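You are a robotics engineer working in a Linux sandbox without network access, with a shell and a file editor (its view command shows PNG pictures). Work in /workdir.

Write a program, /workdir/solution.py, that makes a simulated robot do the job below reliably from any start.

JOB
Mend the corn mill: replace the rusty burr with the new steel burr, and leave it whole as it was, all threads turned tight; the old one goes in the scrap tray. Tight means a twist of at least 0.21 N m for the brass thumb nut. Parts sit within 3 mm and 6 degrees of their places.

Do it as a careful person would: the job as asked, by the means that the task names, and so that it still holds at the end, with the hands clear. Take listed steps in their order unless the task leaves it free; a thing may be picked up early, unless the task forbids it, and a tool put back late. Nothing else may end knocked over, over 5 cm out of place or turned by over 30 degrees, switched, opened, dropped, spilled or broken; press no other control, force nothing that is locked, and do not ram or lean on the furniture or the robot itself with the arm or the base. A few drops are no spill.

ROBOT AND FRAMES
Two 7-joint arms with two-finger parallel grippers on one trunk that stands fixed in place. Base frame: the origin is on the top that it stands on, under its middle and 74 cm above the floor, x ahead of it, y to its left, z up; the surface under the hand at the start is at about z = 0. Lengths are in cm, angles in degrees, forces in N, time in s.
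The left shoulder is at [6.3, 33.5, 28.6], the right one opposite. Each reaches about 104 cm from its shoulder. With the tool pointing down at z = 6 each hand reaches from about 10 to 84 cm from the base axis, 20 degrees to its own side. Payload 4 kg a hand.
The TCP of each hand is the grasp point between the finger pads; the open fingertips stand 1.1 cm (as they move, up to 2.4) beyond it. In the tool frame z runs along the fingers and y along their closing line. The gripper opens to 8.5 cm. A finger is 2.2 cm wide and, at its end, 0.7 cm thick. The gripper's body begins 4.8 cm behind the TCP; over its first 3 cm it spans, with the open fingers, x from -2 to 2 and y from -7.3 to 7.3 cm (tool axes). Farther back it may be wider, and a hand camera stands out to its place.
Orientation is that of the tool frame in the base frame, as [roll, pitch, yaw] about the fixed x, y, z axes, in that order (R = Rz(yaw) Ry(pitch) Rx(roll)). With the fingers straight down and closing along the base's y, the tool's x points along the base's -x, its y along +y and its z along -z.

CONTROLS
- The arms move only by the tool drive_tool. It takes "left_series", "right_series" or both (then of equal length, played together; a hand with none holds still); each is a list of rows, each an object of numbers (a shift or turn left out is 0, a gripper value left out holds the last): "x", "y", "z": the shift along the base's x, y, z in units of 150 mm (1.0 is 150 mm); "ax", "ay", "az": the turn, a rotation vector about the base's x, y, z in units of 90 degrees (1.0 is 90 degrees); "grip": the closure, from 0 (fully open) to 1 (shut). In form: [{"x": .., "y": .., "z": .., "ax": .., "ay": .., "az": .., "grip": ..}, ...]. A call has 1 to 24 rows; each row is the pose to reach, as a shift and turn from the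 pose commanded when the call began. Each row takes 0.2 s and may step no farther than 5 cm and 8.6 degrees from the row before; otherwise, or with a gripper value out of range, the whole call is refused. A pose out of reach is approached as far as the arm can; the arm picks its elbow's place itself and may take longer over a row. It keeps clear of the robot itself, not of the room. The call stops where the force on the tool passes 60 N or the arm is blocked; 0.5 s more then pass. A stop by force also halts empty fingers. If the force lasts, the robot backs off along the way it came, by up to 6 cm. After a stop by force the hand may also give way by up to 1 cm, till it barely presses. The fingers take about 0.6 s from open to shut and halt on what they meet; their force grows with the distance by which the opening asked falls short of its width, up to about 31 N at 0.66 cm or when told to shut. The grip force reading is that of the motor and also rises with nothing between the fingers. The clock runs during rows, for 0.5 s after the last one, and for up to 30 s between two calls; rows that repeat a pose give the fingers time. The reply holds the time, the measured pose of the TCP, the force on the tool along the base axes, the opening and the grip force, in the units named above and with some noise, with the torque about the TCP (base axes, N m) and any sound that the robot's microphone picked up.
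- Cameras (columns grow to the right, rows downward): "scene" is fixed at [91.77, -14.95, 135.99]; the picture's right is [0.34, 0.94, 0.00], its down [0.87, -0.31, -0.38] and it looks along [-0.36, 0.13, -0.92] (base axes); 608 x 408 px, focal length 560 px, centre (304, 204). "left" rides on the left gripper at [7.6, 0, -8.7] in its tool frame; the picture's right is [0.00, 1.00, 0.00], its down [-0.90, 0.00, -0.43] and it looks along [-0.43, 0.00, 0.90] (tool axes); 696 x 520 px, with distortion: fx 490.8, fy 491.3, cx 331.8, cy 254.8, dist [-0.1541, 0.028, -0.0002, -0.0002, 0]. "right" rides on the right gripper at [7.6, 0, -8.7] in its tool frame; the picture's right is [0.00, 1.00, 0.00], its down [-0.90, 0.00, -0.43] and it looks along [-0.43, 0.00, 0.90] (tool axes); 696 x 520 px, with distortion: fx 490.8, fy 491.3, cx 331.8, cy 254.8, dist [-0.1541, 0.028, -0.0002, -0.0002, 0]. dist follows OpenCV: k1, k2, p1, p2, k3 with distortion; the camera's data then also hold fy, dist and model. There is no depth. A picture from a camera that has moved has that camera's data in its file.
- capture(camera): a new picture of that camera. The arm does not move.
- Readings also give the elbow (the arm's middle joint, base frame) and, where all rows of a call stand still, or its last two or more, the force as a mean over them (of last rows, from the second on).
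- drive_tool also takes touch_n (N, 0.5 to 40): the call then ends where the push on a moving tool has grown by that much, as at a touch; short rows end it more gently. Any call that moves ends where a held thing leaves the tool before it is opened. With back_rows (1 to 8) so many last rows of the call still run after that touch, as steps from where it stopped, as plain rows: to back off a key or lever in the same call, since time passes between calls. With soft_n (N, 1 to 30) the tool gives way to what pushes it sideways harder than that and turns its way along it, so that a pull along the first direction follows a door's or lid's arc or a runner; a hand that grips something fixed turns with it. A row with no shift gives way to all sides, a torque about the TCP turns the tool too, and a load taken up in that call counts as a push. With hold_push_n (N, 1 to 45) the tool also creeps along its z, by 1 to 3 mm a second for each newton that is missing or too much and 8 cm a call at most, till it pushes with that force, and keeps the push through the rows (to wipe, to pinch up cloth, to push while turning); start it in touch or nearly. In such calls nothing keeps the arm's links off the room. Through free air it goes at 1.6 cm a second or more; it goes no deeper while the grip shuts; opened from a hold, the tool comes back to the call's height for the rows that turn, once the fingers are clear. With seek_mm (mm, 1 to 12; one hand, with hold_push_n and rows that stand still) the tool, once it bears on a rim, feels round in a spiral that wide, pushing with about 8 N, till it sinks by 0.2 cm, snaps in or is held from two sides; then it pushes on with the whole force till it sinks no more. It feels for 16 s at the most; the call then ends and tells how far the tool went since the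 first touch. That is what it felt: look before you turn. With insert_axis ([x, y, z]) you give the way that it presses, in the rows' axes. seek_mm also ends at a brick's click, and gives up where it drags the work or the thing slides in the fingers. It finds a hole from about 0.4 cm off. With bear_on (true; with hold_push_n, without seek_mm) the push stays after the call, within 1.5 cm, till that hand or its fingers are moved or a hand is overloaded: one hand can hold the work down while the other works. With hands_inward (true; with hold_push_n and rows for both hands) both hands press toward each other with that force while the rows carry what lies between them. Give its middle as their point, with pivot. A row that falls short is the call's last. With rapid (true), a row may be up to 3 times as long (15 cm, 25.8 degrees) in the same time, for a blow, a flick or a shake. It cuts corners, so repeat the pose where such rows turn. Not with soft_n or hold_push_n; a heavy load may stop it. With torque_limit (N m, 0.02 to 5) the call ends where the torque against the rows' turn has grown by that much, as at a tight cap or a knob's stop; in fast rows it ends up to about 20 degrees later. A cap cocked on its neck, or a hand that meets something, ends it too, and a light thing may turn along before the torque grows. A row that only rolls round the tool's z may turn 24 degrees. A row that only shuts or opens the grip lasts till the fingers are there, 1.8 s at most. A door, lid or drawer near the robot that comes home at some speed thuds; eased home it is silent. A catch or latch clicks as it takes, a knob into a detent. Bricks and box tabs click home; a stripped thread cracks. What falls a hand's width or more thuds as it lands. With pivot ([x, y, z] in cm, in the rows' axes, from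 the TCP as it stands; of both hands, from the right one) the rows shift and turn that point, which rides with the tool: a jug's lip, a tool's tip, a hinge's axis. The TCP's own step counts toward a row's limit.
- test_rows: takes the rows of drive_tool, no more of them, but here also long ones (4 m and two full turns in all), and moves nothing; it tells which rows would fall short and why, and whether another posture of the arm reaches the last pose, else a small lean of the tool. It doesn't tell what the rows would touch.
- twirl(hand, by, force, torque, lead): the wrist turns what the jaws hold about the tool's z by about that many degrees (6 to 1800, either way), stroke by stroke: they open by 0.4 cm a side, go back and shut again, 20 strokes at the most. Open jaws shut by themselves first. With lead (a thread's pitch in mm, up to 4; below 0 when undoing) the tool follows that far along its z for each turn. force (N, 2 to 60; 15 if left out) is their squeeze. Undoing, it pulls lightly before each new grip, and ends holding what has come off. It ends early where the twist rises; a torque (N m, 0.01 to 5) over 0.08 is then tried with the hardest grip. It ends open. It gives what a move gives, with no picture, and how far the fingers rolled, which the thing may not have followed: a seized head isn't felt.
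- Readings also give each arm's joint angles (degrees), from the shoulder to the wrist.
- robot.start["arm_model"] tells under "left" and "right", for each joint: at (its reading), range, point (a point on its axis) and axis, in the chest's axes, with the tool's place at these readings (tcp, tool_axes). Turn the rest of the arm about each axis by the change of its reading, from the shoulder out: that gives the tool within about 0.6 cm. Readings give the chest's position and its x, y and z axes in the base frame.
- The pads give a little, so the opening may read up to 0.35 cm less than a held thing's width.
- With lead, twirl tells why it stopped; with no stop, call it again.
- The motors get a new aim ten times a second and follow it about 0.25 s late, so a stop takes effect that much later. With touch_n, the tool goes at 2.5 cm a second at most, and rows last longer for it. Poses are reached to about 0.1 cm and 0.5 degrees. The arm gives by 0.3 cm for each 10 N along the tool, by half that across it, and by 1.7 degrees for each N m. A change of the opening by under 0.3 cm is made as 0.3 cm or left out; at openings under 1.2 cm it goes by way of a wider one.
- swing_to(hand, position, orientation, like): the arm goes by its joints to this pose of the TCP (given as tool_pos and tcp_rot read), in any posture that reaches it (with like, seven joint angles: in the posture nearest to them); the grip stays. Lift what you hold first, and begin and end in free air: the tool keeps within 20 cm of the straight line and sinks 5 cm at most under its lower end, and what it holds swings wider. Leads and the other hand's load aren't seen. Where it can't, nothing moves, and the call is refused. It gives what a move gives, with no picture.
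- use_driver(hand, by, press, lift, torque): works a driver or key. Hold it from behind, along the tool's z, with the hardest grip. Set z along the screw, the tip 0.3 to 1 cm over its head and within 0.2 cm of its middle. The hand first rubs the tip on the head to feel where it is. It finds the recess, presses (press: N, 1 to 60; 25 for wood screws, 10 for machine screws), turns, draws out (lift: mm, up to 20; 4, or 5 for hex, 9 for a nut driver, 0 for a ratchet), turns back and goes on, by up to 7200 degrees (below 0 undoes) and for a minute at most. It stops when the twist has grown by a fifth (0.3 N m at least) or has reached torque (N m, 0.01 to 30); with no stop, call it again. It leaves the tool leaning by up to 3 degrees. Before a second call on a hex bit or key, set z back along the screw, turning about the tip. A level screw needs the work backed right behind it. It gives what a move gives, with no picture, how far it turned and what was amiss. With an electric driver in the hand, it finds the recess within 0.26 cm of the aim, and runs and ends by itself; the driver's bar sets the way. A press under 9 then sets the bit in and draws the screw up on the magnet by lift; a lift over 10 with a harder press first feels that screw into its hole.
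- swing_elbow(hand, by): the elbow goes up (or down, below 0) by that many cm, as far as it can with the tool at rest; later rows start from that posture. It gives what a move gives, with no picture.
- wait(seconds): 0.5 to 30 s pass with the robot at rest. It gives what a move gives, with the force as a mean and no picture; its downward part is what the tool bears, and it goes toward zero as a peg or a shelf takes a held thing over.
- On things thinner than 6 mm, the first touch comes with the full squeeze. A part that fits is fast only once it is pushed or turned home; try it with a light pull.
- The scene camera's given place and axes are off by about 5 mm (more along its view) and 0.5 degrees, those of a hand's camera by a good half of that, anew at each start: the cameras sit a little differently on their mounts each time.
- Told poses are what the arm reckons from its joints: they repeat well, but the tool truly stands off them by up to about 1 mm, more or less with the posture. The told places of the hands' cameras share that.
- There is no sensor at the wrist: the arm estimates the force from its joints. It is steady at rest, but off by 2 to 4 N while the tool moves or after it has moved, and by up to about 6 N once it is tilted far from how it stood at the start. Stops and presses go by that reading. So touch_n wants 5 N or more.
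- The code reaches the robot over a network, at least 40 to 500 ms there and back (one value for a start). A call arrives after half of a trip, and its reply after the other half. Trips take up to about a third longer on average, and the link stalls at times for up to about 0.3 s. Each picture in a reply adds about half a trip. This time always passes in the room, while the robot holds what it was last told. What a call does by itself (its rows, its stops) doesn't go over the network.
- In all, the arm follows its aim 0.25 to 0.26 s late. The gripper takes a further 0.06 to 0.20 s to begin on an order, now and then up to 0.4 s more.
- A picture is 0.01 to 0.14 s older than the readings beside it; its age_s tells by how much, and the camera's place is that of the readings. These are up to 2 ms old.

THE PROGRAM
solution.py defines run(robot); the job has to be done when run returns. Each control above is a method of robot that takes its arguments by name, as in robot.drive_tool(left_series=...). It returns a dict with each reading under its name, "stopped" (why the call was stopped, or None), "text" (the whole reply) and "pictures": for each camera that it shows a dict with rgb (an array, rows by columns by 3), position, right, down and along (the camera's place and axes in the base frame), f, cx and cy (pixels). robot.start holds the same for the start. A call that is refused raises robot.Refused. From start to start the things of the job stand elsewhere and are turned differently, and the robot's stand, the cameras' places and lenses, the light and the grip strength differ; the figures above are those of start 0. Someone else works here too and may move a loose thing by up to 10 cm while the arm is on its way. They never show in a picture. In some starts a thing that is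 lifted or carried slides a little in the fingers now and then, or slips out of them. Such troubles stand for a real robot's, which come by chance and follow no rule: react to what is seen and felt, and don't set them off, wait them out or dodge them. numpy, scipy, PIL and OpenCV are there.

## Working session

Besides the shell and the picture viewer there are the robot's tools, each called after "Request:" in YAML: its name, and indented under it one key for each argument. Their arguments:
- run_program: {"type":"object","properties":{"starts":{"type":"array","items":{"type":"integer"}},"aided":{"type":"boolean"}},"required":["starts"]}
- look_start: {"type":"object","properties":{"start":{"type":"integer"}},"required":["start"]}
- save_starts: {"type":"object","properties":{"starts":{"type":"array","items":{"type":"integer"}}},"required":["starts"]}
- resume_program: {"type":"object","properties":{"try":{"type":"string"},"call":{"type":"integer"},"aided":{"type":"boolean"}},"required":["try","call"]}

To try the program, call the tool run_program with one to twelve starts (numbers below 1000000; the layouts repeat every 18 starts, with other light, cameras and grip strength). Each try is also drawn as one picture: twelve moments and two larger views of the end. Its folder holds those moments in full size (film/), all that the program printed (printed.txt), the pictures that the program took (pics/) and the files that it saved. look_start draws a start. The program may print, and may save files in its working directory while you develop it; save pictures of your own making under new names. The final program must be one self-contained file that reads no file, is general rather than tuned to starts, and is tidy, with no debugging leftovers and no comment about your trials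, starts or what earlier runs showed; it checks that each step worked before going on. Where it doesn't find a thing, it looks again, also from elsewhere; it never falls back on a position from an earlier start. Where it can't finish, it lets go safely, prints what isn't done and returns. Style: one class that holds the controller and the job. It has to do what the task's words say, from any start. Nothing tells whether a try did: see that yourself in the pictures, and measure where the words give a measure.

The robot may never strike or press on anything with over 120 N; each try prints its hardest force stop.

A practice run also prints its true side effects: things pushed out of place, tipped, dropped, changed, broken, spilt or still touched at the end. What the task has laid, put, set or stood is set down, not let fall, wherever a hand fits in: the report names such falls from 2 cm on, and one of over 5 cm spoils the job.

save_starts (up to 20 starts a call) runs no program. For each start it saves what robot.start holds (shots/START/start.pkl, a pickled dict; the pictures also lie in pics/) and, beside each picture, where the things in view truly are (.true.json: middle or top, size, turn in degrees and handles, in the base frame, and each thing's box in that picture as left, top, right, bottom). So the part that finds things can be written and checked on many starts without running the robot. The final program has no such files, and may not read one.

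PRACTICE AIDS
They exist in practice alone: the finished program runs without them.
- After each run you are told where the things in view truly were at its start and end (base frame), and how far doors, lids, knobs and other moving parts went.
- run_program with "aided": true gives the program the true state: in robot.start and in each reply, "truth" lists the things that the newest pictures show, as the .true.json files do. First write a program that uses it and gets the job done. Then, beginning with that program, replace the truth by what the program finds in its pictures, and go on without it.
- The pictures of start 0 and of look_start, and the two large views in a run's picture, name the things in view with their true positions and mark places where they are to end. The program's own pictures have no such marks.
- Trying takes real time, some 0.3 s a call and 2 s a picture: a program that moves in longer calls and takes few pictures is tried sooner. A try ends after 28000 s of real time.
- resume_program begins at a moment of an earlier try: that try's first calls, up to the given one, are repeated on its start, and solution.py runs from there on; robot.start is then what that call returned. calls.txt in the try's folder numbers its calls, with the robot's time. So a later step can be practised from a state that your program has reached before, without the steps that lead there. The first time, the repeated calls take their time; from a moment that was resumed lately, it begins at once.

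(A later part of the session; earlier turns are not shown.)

Request:
run_program:
  starts: [1,0,10,16,6,13,2,3,5,8,11,14]
  aided: true

```text
start 1: the program ran to its end; ended at 227 s after 141 calls; force stops 0; side effects: cm crank is still touched; picture: runs/009_start1/film.png
truly, at the start (base frame, cm): steel burr middle [50.7, -37.2, 1.1], turned 46.0 degrees; mill hopper middle [43.0, -27.0, 10.0], turned 0.0 degrees; mill crank middle [47.9, -27.0, 16.7], turned 0.0 degrees; brass thumb nut middle [43.0, -27.0, 16.5], turned 0.0 degrees; rusty burr middle [43.0, -27.0, 7.3], turned 0.0 degrees; scrap top [69.5, -23.3, 0.4], turned -31.0 degrees; leaflet middle [46.1, 15.1, 13.3], turned 12.0 degrees
truly, at the end (base frame, cm): steel burr middle [43.0, -27.1, 7.3], turned -120.0 degrees; mill hopper middle [43.0, -26.9, 10.0], turned 120.0 degrees; mill crank middle [49.6, -23.8, 18.3], turned -106.0 degrees; brass thumb nut middle [33.0, -14.9, 0.9], turned -135.0 degrees; rusty burr middle [69.6, -23.3, 1.5], turned 0.0 degrees; scrap top [69.5, -23.3, 0.4], turned -31.0 degrees; scrap tray middle [69.5, -23.3, 1.3], turned -31.0 degrees; leaflet middle [46.1, 15.1, 13.3], turned 12.0 degrees
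rr [43.0, -27.1, 7.3] yaw -120.0 tilt 0 [6.2, 8.4]
   az hopper -60 rel -94 cost 0.04 gap 7.8
look       t194.9 [42.96, -9.03, 14.68, -59.9, 0.1, -0.1] F[1.1, 1.1, -0.3] Mz0.06 w5.0 g0.0 J[16, 31, -24, 101, -164, -52, 73]  
      TRUE mill hopper [43.1, -9.0, 3.8] yaw 15.0 tilt 0 [0.0, 7.7]
at hopper  t197.4 [43.08, -9.02, 7.73, -59.9, 0.1, -0.1] F[0.4, 0.5, -0.1] Mz-0.05 w4.0 g0.0 J[16, 38, -25, 105, -157, -42, 66]  
      TRUE mill hopper [43.1, -9.0, 3.8] yaw 15.0 tilt 0 [0.0, 7.7]
gripped    t199.3 [43.17, -9.03, 7.76, -59.9, 0.1, -0.2] F[0.6, 0.3, 0.2] Mz-0.03 w2.52 g32.9 J[16, 38, -25, 104, -157, -42, 66]  
      TRUE mill hopper [43.3, -9.0, 3.9] yaw 15.0 tilt 0 [0.0, 7.7]
hover      t203.7 [43.09, -27.06, 26.51, 45.0, 0.1, 0.1] F[1.5, 0.6, -2.6] Mz-0.04 w2.4 g32.8 J[-42, 48, -98, 100, -133, -89, 165]  
      TRUE mill hopper [43.2, -27.0, 22.6] yaw 112.0 tilt 0 [18.7, 26.4]
hover2     t204.6 [42.88, -27.01, 25.78, 52.8, 0.1, 0.1] F[1.6, 0.6, -1.9] Mz0.14 w2.4 g33.0 J[-41, 52, -102, 101, -129, -92, 168]  
      TRUE mill hopper [42.9, -26.9, 21.9] yaw 120.0 tilt 0 [18.0, 25.7]
down 6.16  t210.3 [42.94, -27.06, 13.92, 53.2, 0.1, 0.0] F[0.7, 0.7, 0.8] Mz0.01 w2.4 g32.9 J[-39, 60, -91, 113, -118, -80, 161] stopped in row 21 (right hand): the force on the tool changed by as mu 
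      TRUE mill hopper [43.0, -26.9, 10.0] yaw 120.0 tilt 0 [6.2, 13.9]
released   t212.3 [42.92, -27.08, 20.98, 53.2, 0.2, 0.0] F[0.3, 0.3, -1.4] Mz-0.07 w3.95 g0.2 J[-41, 55, -98, 107, -126, -86, 166]  
      TRUE mill hopper [43.0, -26.9, 10.0] yaw 120.0 tilt 0 [6.2, 13.9]
   az crank -90 rel -111 cost 0.95 gap 4.2
look       t217.2 [57.01, -14.19, 9.58, -90.1, -0.0, 0.1] F[-0.2, 0.1, -1.8] Mz0.09 w4.25 g0.0 J[-5, 54, -49, 82, -137, -64, 39]  
      TRUE mill crank [57.1, -12.3, 2.7] yaw 90.0 tilt 0 [0.0, 5.4]
at crank   t219.5 [57.11, -14.36, 2.56, -90.0, -0.0, 0.1] F[0.9, 1.1, 0.4] Mz0.06 w3.15 g0.1 J[-4, 60, -46, 84, -132, -57, 36]  
      TRUE mill crank [57.1, -12.3, 2.7] yaw 90.0 tilt 0 [0.0, 5.4]
gripped    t220.5 [57.11, -14.37, 2.56, -90.0, -0.1, 0.1] F[1.1, 1.1, 0.6] Mz0.03 w1.6 g32.7 J[-4, 60, -46, 84, -132, -57, 36]  
      TRUE mill crank [57.1, -12.3, 2.7] yaw 90.0 tilt 0 [0.0, 5.4]
SHORT      t226.9 [50.11, -21.97, 18.14, 73.4, -0.0, 0.1] F[1.4, 0.8, -0.8] Mz0.02 w1.6 g33.0 J[-20, 83, -118, 94, -100, -117, 175]  
travel failed t226.9 [50.11, -21.97, 18.14, 73.4, -0.0, 0.1] F[1.4, 0.8, -0.8] Mz0.02 w1.6 g33.0 J[-20, 83, -118, 94, -100, -117, 175]  
FAILED travel

start 0: the program ran to its end; ended at 211 s after 109 calls; force stops 0; side effects: cm burr is still touched; picture: runs/009_start0/film.png
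truly, at the start (base frame, cm): steel burr middle [43.7, 14.8, 1.1], turned 132.0 degrees; mill hopper middle [42.4, -2.8, 10.0], turned 45.0 degrees; mill crank middle [45.9, 0.6, 16.7], turned 45.0 degrees; brass thumb nut middle [42.4, -2.8, 16.5], turned 45.0 degrees; rusty burr middle [42.4, -2.8, 7.3], turned 45.0 degrees; scrap top [62.2, 19.3, 0.4], turned 50.0 degrees; leaflet middle [21.2, 18.6, 13.3], turned 36.0 degrees
truly, at the end (base frame, cm): steel burr middle [41.2, 14.6, 1.1], turned 132.0 degrees; mill hopper middle [24.1, -7.1, 3.8], turned 59.0 degrees; mill crank middle [33.7, -16.5, 2.7], turned 75.0 degrees; brass thumb nut middle [29.6, 4.2, 0.9], turned -80.0 degrees; rusty burr middle [62.2, 19.3, 1.5], turned 92.0 degrees; scrap top [62.2, 19.3, 0.4], turned 50.0 degrees; scrap tray middle [62.2, 19.3, 1.3], turned 50.0 degrees; leaflet middle [21.2, 18.6, 13.3], turned 36.0 degrees
     TRUE mill hopper [24.1, -7.1, 3.8] yaw 59.0 tilt 0 [0.0, 7.7]
left       t177.4 [23.97, -7.06, 14.83, -60.2, 0.2, 0.1] F[-2.1, 0.3, -0.1] Mz0.18 w4.04 g0.1 J[40, 16, -18, 123, 8, 42, -124]  
      TRUE mill hopper [24.1, -7.1, 3.8] yaw 59.0 tilt 0 [0.0, 7.7]
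   az old -50 rel -91 cost 0.09 gap 5.2
at old     t183.9 [42.1, -2.44, 9.18, -49.9, 41.8, -0.3] F[-0.9, -0.7, 0.4] Mz0.16 w6.72 g0.1 J[61, 49, -4, 91, 44, 68, -142]  
      TRUE rusty burr [42.4, -2.8, 7.3] yaw 45.0 tilt 0 [6.2, 8.4]
gripped    t185.7 [42.07, -2.4, 9.19, -50.1, 42.1, 0.1] F[-1.5, -1.3, 1.1] Mz0.23 w5.56 g31.0 J[62, 49, -4, 91, 44, 68, -142]  
      TRUE rusty burr [42.4, -2.8, 7.3] yaw 45.0 tilt 0 [6.2, 8.4]
lifted     t188.9 [42.07, -2.5, 22.03, -50.1, 42.1, 0.1] F[-0.2, -1.9, -2.1] Mz0.02 w5.56 g30.6 J[60, 37, -5, 86, 41, 81, -131]  
      TRUE rusty burr [42.4, -2.9, 20.1] yaw 45.0 tilt 0 [19.0, 21.2]
   az old 0 rel -44 cost 0.33 gap 5.9
over spot  t192.7 [61.69, 19.23, 6.84, 0.2, 41.9, -0.3] F[-0.6, -1.9, -2.4] Mz0.15 w5.52 g29.6 J[52, 63, -9, 62, 64, 47, -97]  
      TRUE rusty burr [62.2, 19.2, 4.9] yaw 92.0 tilt 0 [3.8, 6.1]
down       t196.2 [61.74, 19.33, 3.42, 0.2, 41.9, -0.3] F[0.6, -0.2, -0.9] Mz0.11 w5.52 g29.8 J[53, 66, -8, 62, 65, 45, -100] stopped in row 9 (right hand): the force on the tool changed by as muc 
      TRUE rusty burr [62.2, 19.3, 1.5] yaw 92.0 tilt 0 [0.4, 2.6]
left       t198.9 [61.66, 19.23, 10.45, 0.0, 42.0, 0.0] F[0.8, -2.3, 0.7] Mz0.25 w6.68 g0.0 J[52, 60, -10, 62, 61, 49, -94]  
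      TRUE rusty burr [62.2, 19.3, 1.5] yaw 92.0 tilt 0 [0.4, 2.6]
   az burr 120 rel 68 cost 0.8 gap 2.4
look       t203.9 [43.93, 14.36, 10.08, 120.4, 42.2, -0.2] F[0.8, -0.1, 2.0] Mz0.34 w7.68 g0.1 J[18, 56, -26, 79, 152, -49, -73]  
      TRUE steel burr [43.7, 14.8, 1.1] yaw 132.0 tilt 0 [0.0, 2.2]
at burr    t207.5 [43.97, 14.38, 4.17, 119.9, 42.4, 0.3] F[0.4, -0.5, 3.1] Mz0.33 w6.68 g0.3 J[18, 62, -26, 79, 151, -45, -69] stopped in row 2 (right hand): the force on the tool changed by as muc 
      TRUE steel burr [38.5, 12.4, 1.1] yaw 132.0 tilt 0 [0.0, 2.2]
gripped    t209.1 [43.97, 14.53, 4.69, 120.2, 42.3, -0.4] F[-1.4, 0.0, 10.5] Mz0.19 w0.0 g21.5 J[18, 61, -26, 80, 151, -45, -69]  
      TRUE steel burr [41.2, 14.6, 1.1] yaw 132.0 tilt 0 [0.0, 2.2]
LOST       t209.1 [43.97, 14.53, 4.69, 120.2, 42.3, -0.4] F[-1.4, 0.0, 10.5] Mz0.19 w0.0 g21.5 J[18, 61, -26, 80, 151, -45, -69]  
      TRUE steel burr [41.2, 14.6, 1.1] yaw 132.0 tilt 0 [0.0, 2.2]
FAILED lost

start 10: the program crashed; ended at 10 s after 3 calls; force stops 0; side effects: none; picture: runs/009_start10/film.png
truly, at the start (base frame, cm): steel burr middle [26.2, -12.5, 1.1], turned -32.0 degrees; mill hopper middle [17.0, -17.0, 10.0], turned 90.0 degrees; mill crank middle [17.0, -12.1, 16.7], turned 90.0 degrees; brass thumb nut middle [17.0, -17.0, 16.5], turned 90.0 degrees; rusty burr middle [17.0, -17.0, 7.3], turned 90.0 degrees; scrap top [14.6, 9.8, 0.4], turned -79.0 degrees
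truly, at the end (base frame, cm): steel burr middle [26.2, -12.5, 1.1], turned -32.0 degrees; mill hopper middle [17.0, -17.0, 10.0], turned 90.0 degrees; mill crank middle [17.0, -12.1, 16.7], turned 90.0 degrees; brass thumb nut middle [17.0, -17.0, 16.5], turned 90.0 degrees; rusty burr middle [17.0, -17.0, 7.3], turned 90.0 degrees; scrap top [14.6, 9.8, 0.4], turned -79.0 degrees
parked [35.99, -46.01, 51.99] [36.7, 9.2, 77.4, 63.2, -9.8, 114.4, -143.4] 1.5
Traceback (most recent call last):
  File "solution.py", line 341, in run
    try: J.run()
         ~~~~~^^
  File "solution.py", line 287, in run
    L = T['leaflet']; c = np.array(L['centre']); u, v = unit(L['yaw']), unit(L['yaw'] + 90)
        ~^^^^^^^^^^^
KeyError: 'leaflet'

start 16: the program crashed; ended at 12 s after 3 calls; force stops 0; side effects: none; picture: runs/009_start16/film.png
truly, at the start (base frame, cm): steel burr middle [24.5, 6.1, 1.1], turned 136.0 degrees; mill hopper middle [17.0, -7.0, 10.0], turned 90.0 degrees; mill crank middle [17.0, -2.1, 16.7], turned 90.0 degrees; brass thumb nut middle [17.0, -7.0, 16.5], turned 90.0 degrees; rusty burr middle [17.0, -7.0, 7.3], turned 90.0 degrees; scrap top [13.1, 18.6, 0.4], turned 91.0 degrees
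truly, at the end (base frame, cm): steel burr middle [24.5, 6.1, 1.1], turned 136.0 degrees; mill hopper middle [17.0, -7.0, 10.0], turned 90.0 degrees; mill crank middle [17.0, -2.1, 16.7], turned 90.0 degrees; brass thumb nut middle [17.0, -7.0, 16.5], turned 90.0 degrees; rusty burr middle [17.0, -7.0, 7.3], turned 90.0 degrees; scrap top [13.1, 18.6, 0.4], turned 91.0 degrees
parked [35.96, -45.22, 51.73] [95.0, -22.0, 79.3, 64.3, 24.5, 117.7, 175.4] 3.5
Traceback (most recent call last):
  File "solution.py", line 341, in run
    try: J.run()
         ~~~~~^^
  File "solution.py", line 287, in run
    L = T['leaflet']; c = np.array(L['centre']); u, v = unit(L['yaw']), unit(L['yaw'] + 90)
        ~^^^^^^^^^^^
KeyError: 'leaflet'

start 6: the program ran to its end; ended at 447 s after 168 calls; force stops 0; side effects: none; picture: runs/009_start6/film.png
truly, at the start (base frame, cm): steel burr middle [67.1, -35.2, 1.1], turned -121.0 degrees; mill hopper middle [53.0, -27.0, 10.0], turned 0.0 degrees; mill crank middle [57.9, -27.0, 16.7], turned 0.0 degrees; brass thumb nut middle [53.0, -27.0, 16.5], turned 0.0 degrees; rusty burr middle [53.0, -27.0, 7.3], turned 0.0 degrees; scrap top [83.4, -18.6, 0.4], turned -30.0 degrees; leaflet middle [55.3, 10.6, 13.3], turned 19.0 degrees
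truly, at the end (base frame, cm): steel burr middle [53.0, -27.0, 7.3], turned -60.0 degrees; mill hopper middle [53.1, -27.0, 10.0], turned -121.0 degrees; mill crank middle [57.9, -27.1, 16.7], turned -1.0 degrees; brass thumb nut middle [53.0, -27.0, 16.5], turned -140.0 degrees; rusty burr middle [83.4, -18.5, 1.5], turned -50.0 degrees; scrap top [83.4, -18.6, 0.4], turned -30.0 degrees; scrap tray middle [83.4, -18.6, 1.3], turned -30.0 degrees; leaflet middle [55.3, 10.6, 13.3], turned 19.0 degrees
-27.05, 21.63, 157.9, 0.1, 0.3] F[-2.1, 0.1, 1.4] Mz-0.1 w3.0 g37.9 J[-27, 41, -62, 87, 37, 75, 119]  
      TRUE brass thumb nut [52.9, -27.0, 19.7] yaw -127.0 tilt 0 [18.8, 20.6]
hover2     t267.6 [53.14, -27.08, 20.8, 157.9, 0.1, 0.2] F[-2.0, 0.5, -0.4] Mz-0.1 w3.0 g38.0 J[-27, 42, -61, 88, 37, 74, 119]  
      TRUE brass thumb nut [53.1, -27.0, 18.8] yaw -127.0 tilt 0 [17.9, 19.7]
down 16.44 t270.0 [53.07, -27.06, 19.27, 157.9, -0.0, 0.2] F[-2.0, 0.3, 0.7] Mz-0.16 w3.0 g37.7 J[-27, 42, -60, 89, 38, 71, 118] stopped in row 4 (right hand): the force on the tool changed by as muc 
      TRUE brass thumb nut [53.0, -27.0, 17.3] yaw -127.0 tilt 0 [16.3, 18.2]
in 0       t272.3 [53.03, -27.11, 19.25, 109.5, 0.1, 0.2] F[-3.4, 0.3, -0.4] Mz0.02 w3.0 g37.1 J[-9, 31, -25, 90, 14, 62, 90] stopped in row 3 (right hand): the torque grew by the amount asked; th 
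      TRUE brass thumb nut [53.0, -27.0, 17.2] yaw -176.0 tilt 0 [16.3, 18.1]
twirl      t326.1 [53.02, -27.06, 18.99, 337.4, -0.4, -0.2] F[-1.6, 0.6, 2.0] Mz-0.06 w4.68 g0.0 J[4, 29, -4, 90, 2, 61, -32]  ['fingers rolled: 720.0', 'strokes: 5']
      TRUE brass thumb nut [53.0, -27.0, 17.0] yaw -176.0 tilt 0 [16.1, 17.9]
      TRUE mill crank [58.1, -27.0, 16.3] yaw 0.0 tilt 6 [13.0, 19.6]
None
twirl      t377.2 [53.0, -27.08, 18.71, 158.1, 0.4, -0.6] F[-1.5, 0.4, -0.2] Mz-0.01 w4.68 g0.1 J[44, 40, 63, 93, -38, 71, -175]  ['fingers rolled: 720.0', 'strokes: 5']
      TRUE brass thumb nut [53.0, -27.0, 16.7] yaw -177.0 tilt 0 [15.8, 17.6]
      TRUE mill crank [58.1, -27.0, 16.3] yaw 0.0 tilt 6 [13.0, 19.6]
None
twirl      t444.9 [53.01, -27.05, 18.45, 255.7, -0.5, -0.2] F[-1.3, 0.4, 0.3] Mz-0.12 w4.68 g0.0 J[28, 31, 33, 93, -19, 62, -94] the twist at the wrist rose to the torque asked for ['fingers rolled: 681.0', 'strokes: 6']
      TRUE brass thumb nut [53.0, -27.0, 16.5] yaw -140.0 tilt 0 [15.6, 17.4]
      TRUE mill crank [57.9, -27.1, 16.7] yaw -1.0 tilt 0 [14.0, 19.4]
the twist at the wrist rose to the torque asked for
end        t446.1 [52.96, -27.02, 25.51, 255.7, -0.6, -0.1] F[-2.1, -0.7, 0.5] Mz-0.14 w4.68 g0.1 J[29, 27, 35, 86, -16, 73, -97]  
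      TRUE brass thumb nut [53.0, -27.0, 16.5] yaw -140.0 tilt 0 [15.6, 17.4]
      TRUE mill crank [57.9, -27.1, 16.7] yaw -1.0 tilt 0 [14.0, 19.4]
      TRUE mill hopper [53.1, -27.0, 10.0] yaw -121.0 tilt 0 [6.2, 13.9]
      TRUE steel burr [53.0, -27.0, 7.3] yaw -60.0 tilt 0 [6.2, 8.4]
      TRUE rusty burr [83.4, -18.5, 1.5] yaw -50.0 tilt 0 [0.4, 2.6]

start 13: the program crashed; ended at 10 s after 3 calls; force stops 0; side effects: none; picture: runs/009_start13/film.png
truly, at the start (base frame, cm): steel burr middle [21.0, -2.7, 1.1], turned 166.0 degrees; mill hopper middle [17.0, -17.0, 10.0], turned 90.0 degrees; mill crank middle [17.0, -12.1, 16.7], turned 90.0 degrees; brass thumb nut middle [17.0, -17.0, 16.5], turned 90.0 degrees; rusty burr middle [17.0, -17.0, 7.3], turned 90.0 degrees; scrap top [16.3, 15.7, 0.4], turned 77.0 degrees
truly, at the end (base frame, cm): steel burr middle [21.0, -2.7, 1.1], turned 166.0 degrees; mill hopper middle [17.0, -17.0, 10.0], turned 90.0 degrees; mill crank middle [17.0, -12.1, 16.7], turned 90.0 degrees; brass thumb nut middle [17.0, -17.0, 16.5], turned 90.0 degrees; rusty burr middle [17.0, -17.0, 7.3], turned 90.0 degrees; scrap top [16.3, 15.7, 0.4], turned 77.0 degrees
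parked [35.67, -45.44, 51.69] [94.3, -22.4, 78.6, 64.4, 24.6, 117.9, 175.5] 1.8
Traceback (most recent call last):
  File "solution.py", line 341, in run
    try: J.run()
         ~~~~~^^
  File "solution.py", line 287, in run
    L = T['leaflet']; c = np.array(L['centre']); u, v = unit(L['yaw']), unit(L['yaw'] + 90)
        ~^^^^^^^^^^^
KeyError: 'leaflet'

start 2: the program ran to its end; ended at 415 s after 173 calls; force stops 0; side effects: none; picture: runs/009_start2/film.png
truly, at the start (base frame, cm): steel burr middle [40.7, 13.4, 1.1], turned -77.0 degrees; mill hopper middle [49.5, 4.3, 10.0], turned 45.0 degrees; mill crank middle [53.0, 7.7, 16.7], turned 45.0 degrees; brass thumb nut middle [49.5, 4.3, 16.5], turned 45.0 degrees; rusty burr middle [49.5, 4.3, 7.3], turned 45.0 degrees; scrap top [68.2, 19.9, 0.4], turned 69.0 degrees; leaflet middle [21.5, 17.8, 13.3], turned 41.0 degrees
truly, at the end (base frame, cm): steel burr middle [49.5, 4.3, 7.3], turned -15.0 degrees; mill hopper middle [49.5, 4.3, 10.0], turned -74.0 degrees; mill crank middle [53.0, 7.7, 16.7], turned 44.0 degrees; brass thumb nut middle [49.5, 4.3, 16.5], turned -87.0 degrees; rusty burr middle [68.2, 19.9, 1.5], turned -15.0 degrees; scrap top [68.2, 19.9, 0.4], turned 69.0 degrees; scrap tray middle [68.2, 19.9, 1.3], turned 69.0 degrees; leaflet middle [21.5, 17.8, 13.3], turned 41.0 degrees
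.6] yaw -70.0 tilt 0 [18.7, 20.5]
hover2     t242.2 [49.51, 4.24, 20.92, 191.3, -0.0, 0.2] F[2.1, 0.7, -0.7] Mz-0.01 w3.05 g42.3 J[13, 59, -74, 65, 55, 91, 118]  
      TRUE brass thumb nut [49.5, 4.2, 18.9] yaw -70.0 tilt 0 [18.0, 19.9]
down 16.28 t244.2 [49.51, 4.23, 19.22, 191.2, -0.0, 0.1] F[2.3, -0.1, 1.3] Mz0.15 w3.05 g42.3 J[13, 60, -73, 66, 56, 89, 117] stopped in row 4 (right hand): the force on the tool changed by as muc 
      TRUE brass thumb nut [49.5, 4.3, 17.3] yaw -70.0 tilt 0 [16.3, 18.2]
in 0       t249.3 [49.49, 4.21, 19.12, -109.0, 0.1, 0.0] F[-0.3, -4.2, 0.1] Mz0.05 w3.0 g42.6 J[71, 56, 73, 70, -52, 88, -116]  
      TRUE brass thumb nut [49.5, 4.3, 17.1] yaw -6.0 tilt 0 [16.2, 18.1]
in 1       t259.3 [49.56, 4.19, 19.07, 142.9, 0.1, 0.0] F[2.6, -1.2, -0.2] Mz0.0 w3.0 g42.4 J[26, 45, -31, 67, 22, 74, 88] stopped in row 3 (right hand): the torque grew by the amount asked; th 
      TRUE brass thumb nut [49.5, 4.3, 17.1] yaw -54.0 tilt 0 [16.2, 18.0]
twirl      t312.4 [49.49, 4.25, 18.73, 371.0, -0.3, -0.3] F[3.2, -1.0, 1.1] Mz0.07 w4.56 g0.0 J[35, 42, -10, 68, 8, 71, -34]  ['fingers rolled: 720.0', 'strokes: 5']
      TRUE brass thumb nut [49.5, 4.3, 16.9] yaw -54.0 tilt 0 [16.0, 17.8]
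      TRUE mill crank [53.1, 7.9, 16.3] yaw 45.0 tilt 6 [13.0, 19.6]
None
twirl      t372.7 [49.52, 4.25, 18.49, 370.4, -0.6, -0.6] F[2.8, 1.8, -1.6] Mz0.11 w4.56 g0.1 J[38, 42, -5, 67, 4, 72, -33]  ['fingers rolled: 720.0', 'strokes: 6']
      TRUE brass thumb nut [49.5, 4.3, 16.6] yaw -56.0 tilt 0 [15.7, 17.5]
      TRUE mill crank [53.0, 7.9, 16.4] yaw 45.0 tilt 4 [13.2, 19.6]
None
twirl      t414.2 [49.48, 4.22, 18.35, 408.4, -0.9, -0.1] F[4.2, 0.5, 1.7] Mz-0.03 w4.61 g0.1 J[34, 43, -13, 67, 10, 72, 2] the twist at the wrist rose to the torque asked for ['fingers rolled: 369.0', 'strokes: 5']
      TRUE brass thumb nut [49.5, 4.3, 16.5] yaw -87.0 tilt 0 [15.6, 17.4]
      TRUE mill crank [53.0, 7.7, 16.7] yaw 44.0 tilt 0 [14.0, 19.4]
the twist at the wrist rose to the torque asked for
end        t415.2 [49.48, 4.24, 25.35, 408.5, -0.8, -0.1] F[2.5, -1.6, -0.2] Mz0.05 w4.61 g0.1 J[34, 40, -13, 59, 9, 82, 2]  
      TRUE brass thumb nut [49.5, 4.3, 16.5] yaw -87.0 tilt 0 [15.6, 17.4]
      TRUE mill crank [53.0, 7.7, 16.7] yaw 44.0 tilt 0 [14.0, 19.4]
      TRUE mill hopper [49.5, 4.3, 10.0] yaw -74.0 tilt 0 [6.2, 13.9]
      TRUE steel burr [49.5, 4.3, 7.3] yaw -15.0 tilt 0 [6.2, 8.4]
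      TRUE rusty burr [68.2, 19.9, 1.5] yaw -15.0 tilt 0 [0.4, 2.6]

start 3: the program ran to its end; ended at 225 s after 122 calls; force stops 0; side effects: none; picture: runs/009_start3/film.png
truly, at the start (base frame, cm): steel burr middle [55.3, 2.9, 1.1], turned -92.0 degrees; mill hopper middle [42.4, -2.8, 10.0], turned 45.0 degrees; mill crank middle [45.9, 0.6, 16.7], turned 45.0 degrees; brass thumb nut middle [42.4, -2.8, 16.5], turned 45.0 degrees; rusty burr middle [42.4, -2.8, 7.3], turned 45.0 degrees; scrap top [67.4, 15.9, 0.4], turned 83.0 degrees; leaflet middle [25.2, 15.7, 13.3], turned 50.0 degrees; scrap tray middle [67.4, 15.9, 1.3], turned 83.0 degrees
truly, at the end (base frame, cm): steel burr middle [42.4, -2.8, 7.3], turned -76.0 degrees; mill hopper middle [30.8, -14.5, 3.8], turned 31.0 degrees; mill crank middle [48.5, 14.0, 2.7], turned 15.0 degrees; brass thumb nut middle [42.5, -17.0, 0.9], turned -105.0 degrees; rusty burr middle [67.4, 15.9, 1.5], turned -5.0 degrees; scrap top [67.4, 15.9, 0.4], turned 83.0 degrees; leaflet middle [25.2, 15.7, 13.3], turned 50.0 degrees
] F[-2.8, -0.8, -0.9] Mz-0.35 w6.72 g0.0 J[5, 75, -62, 57, 36, 40, 39]  
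      TRUE rusty burr [67.4, 15.9, 1.5] yaw -5.0 tilt 0 [0.4, 2.6]
   az burr 110 rel 74 cost 0.9 gap 1.5
look       t196.1 [55.46, 2.36, 10.02, 110.0, 41.9, -0.1] F[-1.8, -1.5, -0.5] Mz-0.21 w7.72 g0.1 J[-13, 78, -75, 73, 35, 58, 68]  
      TRUE steel burr [55.3, 2.9, 1.1] yaw -92.0 tilt 0 [0.0, 2.2]
at burr    t199.4 [55.48, 2.47, 3.04, 110.0, 41.9, 0.1] F[-3.5, -0.4, -0.2] Mz-0.31 w6.72 g0.0 J[-12, 84, -72, 73, 37, 54, 71]  
      TRUE steel burr [55.3, 2.9, 1.1] yaw -92.0 tilt 0 [0.0, 2.2]
gripped    t201.3 [55.48, 2.45, 3.07, 110.0, 41.9, 0.0] F[-3.5, -1.5, 0.7] Mz-0.3 w5.59 g40.0 J[-12, 84, -72, 73, 37, 54, 71]  
      TRUE steel burr [55.3, 2.9, 1.1] yaw -92.0 tilt 0 [0.0, 2.2]
hover      t204.5 [42.67, -3.2, 21.84, 126.8, 42.0, 0.4] F[-1.9, 0.5, -3.9] Mz-0.17 w5.59 g39.8 J[-21, 67, -86, 86, 28, 71, 71]  
      TRUE steel burr [42.4, -2.9, 19.9] yaw -75.0 tilt 0 [18.8, 21.0]
hover2     t205.9 [42.61, -3.13, 21.03, 126.8, 42.0, 0.4] F[-3.3, -1.1, -3.7] Mz-0.3 w5.59 g39.4 J[-21, 68, -86, 87, 28, 70, 71]  
      TRUE steel burr [42.3, -2.8, 19.1] yaw -75.0 tilt 0 [18.0, 20.2]
down 6.21  t212.4 [42.67, -3.15, 9.25, 127.1, 42.1, -0.1] F[-0.8, -0.7, -2.6] Mz0.01 w5.59 g39.3 J[-21, 77, -78, 92, 36, 60, 74] stopped in row 21 (right hand): the force on the tool changed by as mu 
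      TRUE steel burr [42.4, -2.8, 7.3] yaw -75.0 tilt 0 [6.2, 8.4]
released   t215.6 [42.64, -3.14, 16.23, 126.6, 42.1, -0.1] F[-1.5, -3.0, 1.1] Mz-0.28 w6.72 g0.0 J[-21, 71, -82, 90, 31, 65, 72]  
      TRUE steel burr [42.4, -2.8, 7.3] yaw -76.0 tilt 0 [6.2, 8.4]
   az hopper 120 rel 82 cost 0.41 gap 7.5
look       t218.8 [29.59, -15.59, 14.77, 120.1, -0.3, -0.2] F[-2.3, -0.6, -0.5] Mz-0.09 w5.0 g0.0 J[-18, 32, -76, 126, 41, 53, 37]  
      TRUE mill hopper [29.8, -15.5, 3.8] yaw 37.0 tilt 0 [0.0, 7.7]
at hopper  t222.1 [29.75, -15.54, 7.78, 120.1, -0.0, -0.1] F[-2.3, -0.7, -0.8] Mz0.05 w4.0 g0.1 J[-7, 39, -61, 131, 55, 42, 26]  
      TRUE mill hopper [29.8, -15.5, 3.8] yaw 37.0 tilt 0 [0.0, 7.7]
gripped    t223.3 [29.76, -15.54, 7.8, 120.0, -0.0, -0.2] F[-3.1, -1.4, -0.4] Mz0.02 w2.57 g40.2 J[-7, 38, -61, 131, 55, 42, 26]  
      TRUE mill hopper [29.7, -15.6, 3.8] yaw 37.0 tilt 0 [0.0, 7.7]
travel failed t225.3 [33.17, -12.18, 14.83, 90.0, -0.0, 0.1] F[-0.9, -1.2, -1.6] Mz-0.03 w0.0 g30.0 J[-8, 32, -63, 118, 36, 52, 14] stopped in row 4 (right hand): the held thing left the tool; the comma 
FAILED travel

start 5: the program ran to its end; ended at 424 s after 168 calls; force stops 0; side effects: none; picture: runs/009_start5/film.png
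truly, at the start (base frame, cm): steel burr middle [53.5, -35.9, 1.1], turned -42.0 degrees; mill hopper middle [43.0, -27.0, 10.0], turned 0.0 degrees; mill crank middle [47.9, -27.0, 16.7], turned 0.0 degrees; brass thumb nut middle [43.0, -27.0, 16.5], turned 0.0 degrees; rusty burr middle [43.0, -27.0, 7.3], turned 0.0 degrees; scrap top [72.1, -18.8, 0.4], turned -19.0 degrees; leaflet middle [53.5, 5.4, 13.3], turned -12.0 degrees
truly, at the end (base frame, cm): steel burr middle [43.0, -27.0, 7.3], turned -60.0 degrees; mill hopper middle [43.0, -27.0, 10.0], turned 0.0 degrees; mill crank middle [47.9, -27.1, 16.7], turned -2.0 degrees; brass thumb nut middle [43.0, -27.0, 16.5], turned -139.0 degrees; rusty burr middle [72.1, -18.8, 1.5], turned -10.0 degrees; scrap top [72.1, -18.8, 0.4], turned -19.0 degrees; leaflet middle [53.5, 5.4, 13.3], turned -12.0 degrees; scrap tray middle [72.1, -18.8, 1.3], turned -19.0 degrees
75, 160.0, 0.1, -0.1] F[0.3, 1.0, -0.4] Mz0.17 w3.0 g36.4 J[-42, 44, -88, 105, 46, 77, 103]  
      TRUE brass thumb nut [43.0, -26.9, 19.8] yaw -124.0 tilt 0 [18.9, 20.7]
hover2     t244.2 [43.05, -27.08, 20.79, 159.9, 0.1, -0.1] F[-0.8, -0.5, 0.6] Mz0.16 w3.0 g36.6 J[-42, 45, -86, 106, 46, 76, 102]  
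      TRUE brass thumb nut [42.9, -27.0, 18.8] yaw -124.0 tilt 0 [17.9, 19.7]
down 16.39 t246.2 [43.09, -27.0, 19.24, 159.9, -0.0, -0.1] F[-0.5, -0.3, 1.4] Mz0.0 w3.0 g36.6 J[-41, 46, -85, 108, 48, 74, 101] stopped in row 4 (right hand): the force on the tool changed by as muc 
      TRUE brass thumb nut [43.0, -27.0, 17.3] yaw -124.0 tilt 0 [16.3, 18.2]
in 0       t247.8 [43.07, -27.03, 19.23, 125.7, 0.4, 0.0] F[-0.5, -0.3, 0.7] Mz0.13 w3.0 g36.8 J[-35, 31, -63, 108, 31, 61, 85] stopped in row 3 (right hand): the torque grew by the amount asked; th 
      TRUE brass thumb nut [43.0, -27.0, 17.2] yaw -159.0 tilt 0 [16.3, 18.1]
twirl      t300.5 [43.02, -26.99, 19.03, -19.8, -0.8, 0.6] F[0.9, -0.6, -1.0] Mz0.08 w4.63 g0.0 J[1, 18, -9, 109, 2, 54, -31]  ['fingers rolled: 720.0', 'strokes: 5']
      TRUE brass thumb nut [43.0, -27.0, 17.0] yaw -155.0 tilt 0 [16.1, 17.9]
      TRUE mill crank [48.1, -27.0, 16.3] yaw 0.0 tilt 6 [13.0, 19.6]
None
twirl      t353.1 [43.02, -26.99, 18.73, -199.6, 1.0, -1.1] F[-0.1, 0.2, 0.0] Mz-0.11 w4.51 g0.1 J[58, 31, 72, 111, -34, 64, -170]  ['fingers rolled: 720.0', 'strokes: 5']
      TRUE brass thumb nut [43.0, -27.0, 16.7] yaw -155.0 tilt 0 [15.8, 17.6]
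      TRUE mill crank [48.1, -27.0, 16.3] yaw 0.0 tilt 6 [13.0, 19.6]
None
twirl      t421.9 [43.04, -27.03, 18.48, -123.1, -1.3, -1.2] F[-0.4, 0.3, -0.9] Mz0.17 w4.51 g0.1 J[50, 25, 58, 112, -27, 58, -103] the twist at the wrist rose to the torque asked for ['fingers rolled: 684.0', 'strokes: 6']
      TRUE brass thumb nut [43.0, -27.0, 16.5] yaw -139.0 tilt 0 [15.6, 17.4]
      TRUE mill crank [47.9, -27.1, 16.7] yaw -2.0 tilt 0 [14.0, 19.4]
the twist at the wrist rose to the torque asked for
end        t423.1 [43.01, -27.02, 25.48, -123.1, -1.4, -1.1] F[-0.6, -0.1, -2.4] Mz0.1 w4.51 g0.0 J[55, 18, 62, 104, -19, 69, -110]  
      TRUE brass thumb nut [43.0, -27.0, 16.5] yaw -139.0 tilt 0 [15.6, 17.4]
      TRUE mill crank [47.9, -27.1, 16.7] yaw -2.0 tilt 0 [14.0, 19.4]
      TRUE mill hopper [43.0, -27.0, 10.0] yaw 0.0 tilt 0 [6.2, 13.9]
      TRUE steel burr [43.0, -27.0, 7.3] yaw -60.0 tilt 0 [6.2, 8.4]
      TRUE rusty burr [72.1, -18.8, 1.5] yaw -10.0 tilt 0 [0.4, 2.6]

start 8: the program ran to its end; ended at 424 s after 176 calls; force stops 0; side effects: none; picture: runs/009_start8/film.png
truly, at the start (base frame, cm): steel burr middle [54.2, -12.4, 1.1], turned -76.0 degrees; mill hopper middle [53.0, -27.0, 10.0], turned 0.0 degrees; mill crank middle [57.9, -27.0, 16.7], turned 0.0 degrees; brass thumb nut middle [53.0, -27.0, 16.5], turned 0.0 degrees; rusty burr middle [53.0, -27.0, 7.3], turned 0.0 degrees; scrap top [79.0, -22.0, 0.4], turned 10.0 degrees; leaflet middle [55.1, 6.2, 13.3], turned -6.0 degrees
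truly, at the end (base frame, cm): steel burr middle [53.0, -27.0, 7.3], turned 60.0 degrees; mill hopper middle [53.1, -27.0, 10.0], turned -120.0 degrees; mill crank middle [57.9, -27.2, 16.7], turned -2.0 degrees; brass thumb nut middle [53.0, -27.0, 16.5], turned -134.0 degrees; rusty burr middle [79.0, -22.0, 1.5], turned -30.0 degrees; scrap top [79.0, -22.0, 0.4], turned 10.0 degrees; scrap tray middle [79.0, -22.0, 1.3], turned 10.0 degrees; leaflet middle [55.1, 6.2, 13.3], turned -6.0 degrees
  t252.9 [52.93, -27.02, 20.85, 157.9, 0.1, 0.2] F[0.0, 0.5, 1.0] Mz0.0 w3.0 g42.2 J[-32, 57, -87, 88, 57, 89, 104]  
      TRUE brass thumb nut [53.0, -27.0, 18.9] yaw -127.0 tilt 1 [17.9, 19.8]
down 16.40 t254.7 [52.97, -26.97, 19.25, 158.0, 0.1, 0.2] F[0.6, -1.2, 1.9] Mz0.19 w3.0 g42.1 J[-32, 58, -86, 89, 58, 87, 103] stopped in row 4 (right hand): the force on the tool changed by as muc 
      TRUE brass thumb nut [53.0, -27.0, 17.3] yaw -127.0 tilt 0 [16.3, 18.2]
in 0       t259.4 [52.97, -27.01, 19.11, -141.9, -0.2, 0.0] F[0.0, -2.0, 0.4] Mz0.12 w3.0 g41.6 J[51, 55, 89, 93, -56, 87, -101]  
      TRUE brass thumb nut [53.0, -27.0, 17.1] yaw -67.0 tilt 0 [16.2, 18.0]
in 1       t270.2 [52.97, -27.0, 19.08, 317.0, -0.0, 0.2] F[-0.1, -2.1, 1.7] Mz0.11 w3.0 g41.6 J[38, 34, 49, 93, -28, 66, -25] stopped in row 11 (right hand): the torque grew by the amount asked; t 
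      TRUE brass thumb nut [53.0, -27.0, 17.1] yaw 92.0 tilt 0 [16.2, 18.0]
twirl      t332.2 [52.95, -26.98, 18.81, 316.6, -0.1, 0.6] F[1.2, -0.4, 0.4] Mz0.17 w4.52 g0.1 J[23, 29, 25, 93, -14, 61, -38]  ['fingers rolled: 720.0', 'strokes: 6']
      TRUE brass thumb nut [53.0, -27.0, 16.8] yaw 92.0 tilt 0 [15.9, 17.7]
      TRUE mill crank [58.1, -27.0, 16.4] yaw 0.0 tilt 5 [13.2, 19.6]
None
twirl      t393.6 [52.94, -26.98, 18.53, 316.7, -0.0, 0.5] F[0.1, 0.1, 0.9] Mz0.02 w4.52 g0.0 J[23, 30, 24, 93, -14, 60, -38]  ['fingers rolled: 720.0', 'strokes: 6']
      TRUE brass thumb nut [53.0, -27.0, 16.6] yaw 92.0 tilt 0 [15.7, 17.5]
      TRUE mill crank [58.0, -27.1, 16.5] yaw -2.0 tilt 2 [13.5, 19.5]
None
twirl      t421.9 [52.97, -27.01, 18.41, 330.9, -0.0, 0.4] F[0.4, -1.2, 0.8] Mz0.03 w4.52 g0.0 J[18, 29, 17, 93, -10, 60, -28] the twist at the wrist rose to the torque asked for ['fingers rolled: 199.0', 'strokes: 4']
      TRUE brass thumb nut [53.0, -27.0, 16.5] yaw -134.0 tilt 0 [15.6, 17.4]
      TRUE mill crank [57.9, -27.2, 16.7] yaw -2.0 tilt 0 [14.0, 19.4]
the twist at the wrist rose to the torque asked for
end        t423.6 [52.98, -27.05, 25.38, 330.9, -0.0, 0.4] F[0.1, 0.0, 0.7] Mz0.18 w4.52 g0.1 J[18, 25, 17, 85, -8, 71, -29]  
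      TRUE brass thumb nut [53.0, -27.0, 16.5] yaw -134.0 tilt 0 [15.6, 17.4]
      TRUE mill crank [57.9, -27.2, 16.7] yaw -2.0 tilt 0 [14.0, 19.4]
      TRUE mill hopper [53.1, -27.0, 10.0] yaw -120.0 tilt 0 [6.2, 13.9]
      TRUE steel burr [53.0, -27.0, 7.3] yaw 60.0 tilt 0 [6.2, 8.4]
      TRUE rusty burr [79.0, -22.0, 1.5] yaw -30.0 tilt 0 [0.4, 2.6]

start 11: the program ran to its end; ended at 282 s after 141 calls; force stops 0; side effects: cm crank is still touched; picture: runs/009_start11/film.png
truly, at the start (base frame, cm): steel burr middle [48.0, -36.3, 1.1], turned 92.0 degrees; mill hopper middle [43.0, -27.0, 10.0], turned 0.0 degrees; mill crank middle [47.9, -27.0, 16.7], turned 0.0 degrees; brass thumb nut middle [43.0, -27.0, 16.5], turned 0.0 degrees; rusty burr middle [43.0, -27.0, 7.3], turned 0.0 degrees; scrap top [70.1, -22.5, 0.4], turned 34.0 degrees; leaflet middle [49.8, 13.7, 13.3], turned 18.0 degrees
truly, at the end (base frame, cm): steel burr middle [43.0, -27.0, 7.3], turned -120.0 degrees; mill hopper middle [43.0, -27.1, 10.0], turned 120.0 degrees; mill crank middle [41.3, -24.8, 21.7], turned -91.0 degrees; brass thumb nut middle [57.0, -19.0, 0.9], turned -164.0 degrees; rusty burr middle [70.1, -22.5, 1.5], turned 10.0 degrees; scrap top [70.1, -22.5, 0.4], turned 34.0 degrees; scrap tray middle [70.1, -22.5, 1.3], turned 34.0 degrees; leaflet middle [49.8, 13.7, 13.3], turned 18.0 degrees
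7.0, 7.3] yaw -120.0 tilt 0 [6.2, 8.4]
   az hopper -75 rel -106 cost 0.11 gap 8.4
look       t241.8 [47.1, -9.05, 14.86, -75.3, 0.2, 0.0] F[-1.5, 0.3, 0.6] Mz0.04 w4.99 g0.0 J[7, 38, -38, 93, -154, -58, 52]  
      TRUE mill hopper [47.0, -9.1, 3.8] yaw 15.0 tilt 0 [0.0, 7.7]
at hopper  t245.4 [46.97, -9.06, 7.79, -74.8, 0.1, 0.0] F[-0.5, 0.7, 0.8] Mz0.08 w4.0 g0.1 J[9, 43, -34, 98, -149, -48, 49]  
      TRUE mill hopper [47.0, -9.1, 3.8] yaw 15.0 tilt 0 [0.0, 7.7]
gripped    t246.9 [47.0, -9.07, 7.83, -74.8, 0.1, 0.1] F[-1.0, 0.9, 0.4] Mz0.1 w2.6 g34.0 J[9, 43, -34, 98, -149, -48, 49]  
      TRUE mill hopper [47.0, -9.1, 3.8] yaw 15.0 tilt 0 [0.0, 7.7]
hover      t252.2 [42.97, -27.05, 26.69, 30.1, -0.0, -0.2] F[-0.7, -0.2, -1.8] Mz-0.12 w2.6 g33.5 J[-44, 38, -88, 100, -141, -81, 159]  
      TRUE mill hopper [43.0, -27.0, 22.7] yaw 120.0 tilt 0 [18.9, 26.6]
hover2     t253.9 [42.98, -27.12, 25.82, 30.0, 0.1, -0.1] F[-1.3, -0.3, -1.3] Mz0.12 w2.6 g33.8 J[-44, 39, -87, 101, -141, -80, 159]  
      TRUE mill hopper [43.0, -27.1, 21.8] yaw 120.0 tilt 0 [18.0, 25.7]
down 6.20  t260.6 [43.0, -27.04, 14.04, 30.0, -0.0, -0.2] F[-0.4, -0.2, 0.7] Mz0.32 w2.6 g33.6 J[-38, 47, -76, 113, -128, -65, 149] stopped in row 21 (right hand): the force on the tool changed by as mu 
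      TRUE mill hopper [43.0, -27.1, 10.0] yaw 120.0 tilt 0 [6.2, 13.9]
released   t263.8 [43.03, -27.07, 21.04, 30.0, 0.2, -0.2] F[-0.4, 0.2, -0.1] Mz-0.06 w4.03 g0.1 J[-42, 42, -84, 106, -136, -74, 155]  
      TRUE mill hopper [43.0, -27.1, 10.0] yaw 120.0 tilt 0 [6.2, 13.9]
   az crank -90 rel -126 cost 1.12 gap 2.2
look       t269.3 [33.03, -14.28, 9.51, -90.3, 0.2, -0.3] F[-1.2, 1.4, 1.8] Mz0.11 w4.03 g0.1 J[6, 29, -38, 124, -150, -36, 24]  
      TRUE mill crank [33.0, -12.1, 2.7] yaw 90.0 tilt 0 [0.0, 5.4]
at crank   t272.9 [33.0, -14.22, 2.59, -90.1, 0.1, -0.3] F[-0.7, 1.1, -0.1] Mz0.21 w3.25 g0.1 J[16, 37, -25, 128, -140, -23, 15]  
      TRUE mill crank [33.0, -12.1, 2.7] yaw 90.0 tilt 0 [0.0, 5.4]
gripped    t274.4 [32.99, -14.21, 2.58, -90.1, 0.1, -0.2] F[-0.9, 1.0, -0.1] Mz0.22 w1.61 g33.7 J[16, 37, -25, 128, -140, -23, 15]  
      TRUE mill crank [33.0, -12.1, 2.7] yaw 90.0 tilt 0 [0.0, 5.4]
SHORT      t282.1 [41.39, -22.67, 21.54, 89.1, -0.0, -0.1] F[-1.5, 1.0, -2.1] Mz0.08 w1.61 g34.0 J[-23, 78, -124, 107, -113, -117, 175]  
travel failed t282.1 [41.39, -22.67, 21.54, 89.1, -0.0, -0.1] F[-1.5, 1.0, -2.1] Mz0.08 w1.61 g34.0 J[-23, 78, -124, 107, -113, -117, 175]  
FAILED travel

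start 14: the program ran to its end; ended at 408 s after 189 calls; force stops 0; side effects: none; picture: runs/009_start14/film.png
truly, at the start (base frame, cm): steel burr middle [53.5, -34.3, 1.1], turned -46.0 degrees; mill hopper middle [43.0, -27.0, 10.0], turned 0.0 degrees; mill crank middle [47.9, -27.0, 16.7], turned 0.0 degrees; brass thumb nut middle [43.0, -27.0, 16.5], turned 0.0 degrees; rusty burr middle [43.0, -27.0, 7.3], turned 0.0 degrees; scrap top [68.0, -16.9, 0.4], turned 137.0 degrees; leaflet middle [44.4, 15.5, 13.3], turned 10.0 degrees
truly, at the end (base frame, cm): steel burr middle [43.0, -27.0, 7.3], turned 120.0 degrees; mill hopper middle [43.1, -27.0, 10.0], turned 120.0 degrees; mill crank middle [47.9, -27.2, 16.7], turned -2.0 degrees; brass thumb nut middle [43.0, -27.0, 16.5], turned -130.0 degrees; rusty burr middle [68.0, -16.9, 1.5], turned 10.0 degrees; scrap top [68.0, -16.9, 0.4], turned 137.0 degrees; scrap tray middle [68.0, -16.9, 1.3], turned 137.0 degrees
mb nut [42.9, -27.0, 19.0] yaw -125.0 tilt 0 [18.1, 19.9]
down 16.34 t298.9 [43.02, -27.0, 19.33, 159.8, 0.2, -0.1] F[0.6, 2.1, 1.1] Mz-0.07 w3.01 g32.7 J[7, 17, -3, 109, 1, 54, 150] stopped in row 4 (right hand): the force on the tool changed by as muc 
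      TRUE brass thumb nut [43.0, -27.0, 17.3] yaw -125.0 tilt 0 [16.3, 18.2]
in 0       t305.8 [42.99, -27.03, 19.23, -140.0, 0.1, 0.1] F[1.0, 0.5, 0.8] Mz-0.27 w3.01 g32.7 J[62, 59, 106, 111, -56, 92, -85]  
      TRUE brass thumb nut [43.0, -27.0, 17.1] yaw -65.0 tilt 0 [16.2, 18.0]
in 1       t319.6 [42.9, -27.08, 19.08, -140.3, -0.1, 0.2] F[1.0, -3.5, 1.7] Mz-0.19 w3.01 g32.7 J[63, 55, 102, 112, -54, 87, -88]  
      TRUE brass thumb nut [43.0, -27.0, 17.0] yaw -5.0 tilt 0 [16.1, 17.9]
in 2       t331.4 [42.9, -27.09, 18.99, -140.3, -0.1, 0.2] F[-0.3, -2.4, 1.1] Mz-0.12 w3.01 g32.1 J[64, 50, 97, 112, -50, 81, -92]  
      TRUE brass thumb nut [43.0, -27.0, 16.9] yaw 55.0 tilt 0 [16.0, 17.8]
in 3       t342.9 [42.92, -27.06, 18.84, -140.1, -0.0, 0.2] F[0.7, -4.0, -0.9] Mz-0.09 w3.01 g32.5 J[63, 51, 98, 112, -51, 82, -92]  
      TRUE brass thumb nut [43.0, -27.0, 16.8] yaw 115.0 tilt 0 [15.9, 17.7]
in 4       t356.9 [42.92, -27.07, 18.8, -140.1, -0.1, 0.3] F[0.1, -2.5, 2.1] Mz-0.26 w3.01 g32.8 J[64, 50, 96, 112, -50, 80, -93]  
      TRUE brass thumb nut [43.0, -27.0, 16.7] yaw 175.0 tilt 0 [15.8, 17.6]
in 5       t369.9 [42.89, -27.09, 18.65, -140.2, -0.1, 0.2] F[1.1, -2.2, 0.0] Mz-0.04 w3.01 g32.1 J[64, 48, 95, 112, -49, 79, -94]  
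      TRUE brass thumb nut [43.0, -27.0, 16.6] yaw -126.0 tilt 0 [15.7, 17.5]
twirl      t406.2 [43.03, -27.0, 18.55, -53.6, -0.0, -0.2] F[1.1, 0.8, 0.4] Mz-0.13 w4.52 g0.0 J[-1, 18, -13, 110, 5, 53, -68] the twist at the wrist rose to the torque asked for ['fingers rolled: 361.0', 'strokes: 4']
      TRUE brass thumb nut [43.0, -27.0, 16.5] yaw -130.0 tilt 0 [15.6, 17.4]
      TRUE mill crank [47.9, -27.2, 16.7] yaw -2.0 tilt 0 [14.0, 19.4]
the twist at the wrist rose to the torque asked for
end        t407.4 [42.99, -26.98, 25.58, -53.6, -0.0, -0.1] F[0.5, 0.4, -0.2] Mz-0.16 w4.52 g0.1 J[-1, 13, -13, 102, 3, 65, -66]  
      TRUE brass thumb nut [43.0, -27.0, 16.5] yaw -130.0 tilt 0 [15.6, 17.4]
      TRUE mill crank [47.9, -27.2, 16.7] yaw -2.0 tilt 0 [14.0, 19.4]
      TRUE mill hopper [43.1, -27.0, 10.0] yaw 120.0 tilt 0 [6.2, 13.9]
      TRUE steel burr [43.0, -27.0, 7.3] yaw 120.0 tilt 0 [6.2, 8.4]
      TRUE rusty burr [68.0, -16.9, 1.5] yaw 10.0 tilt 0 [0.4, 2.6]
```

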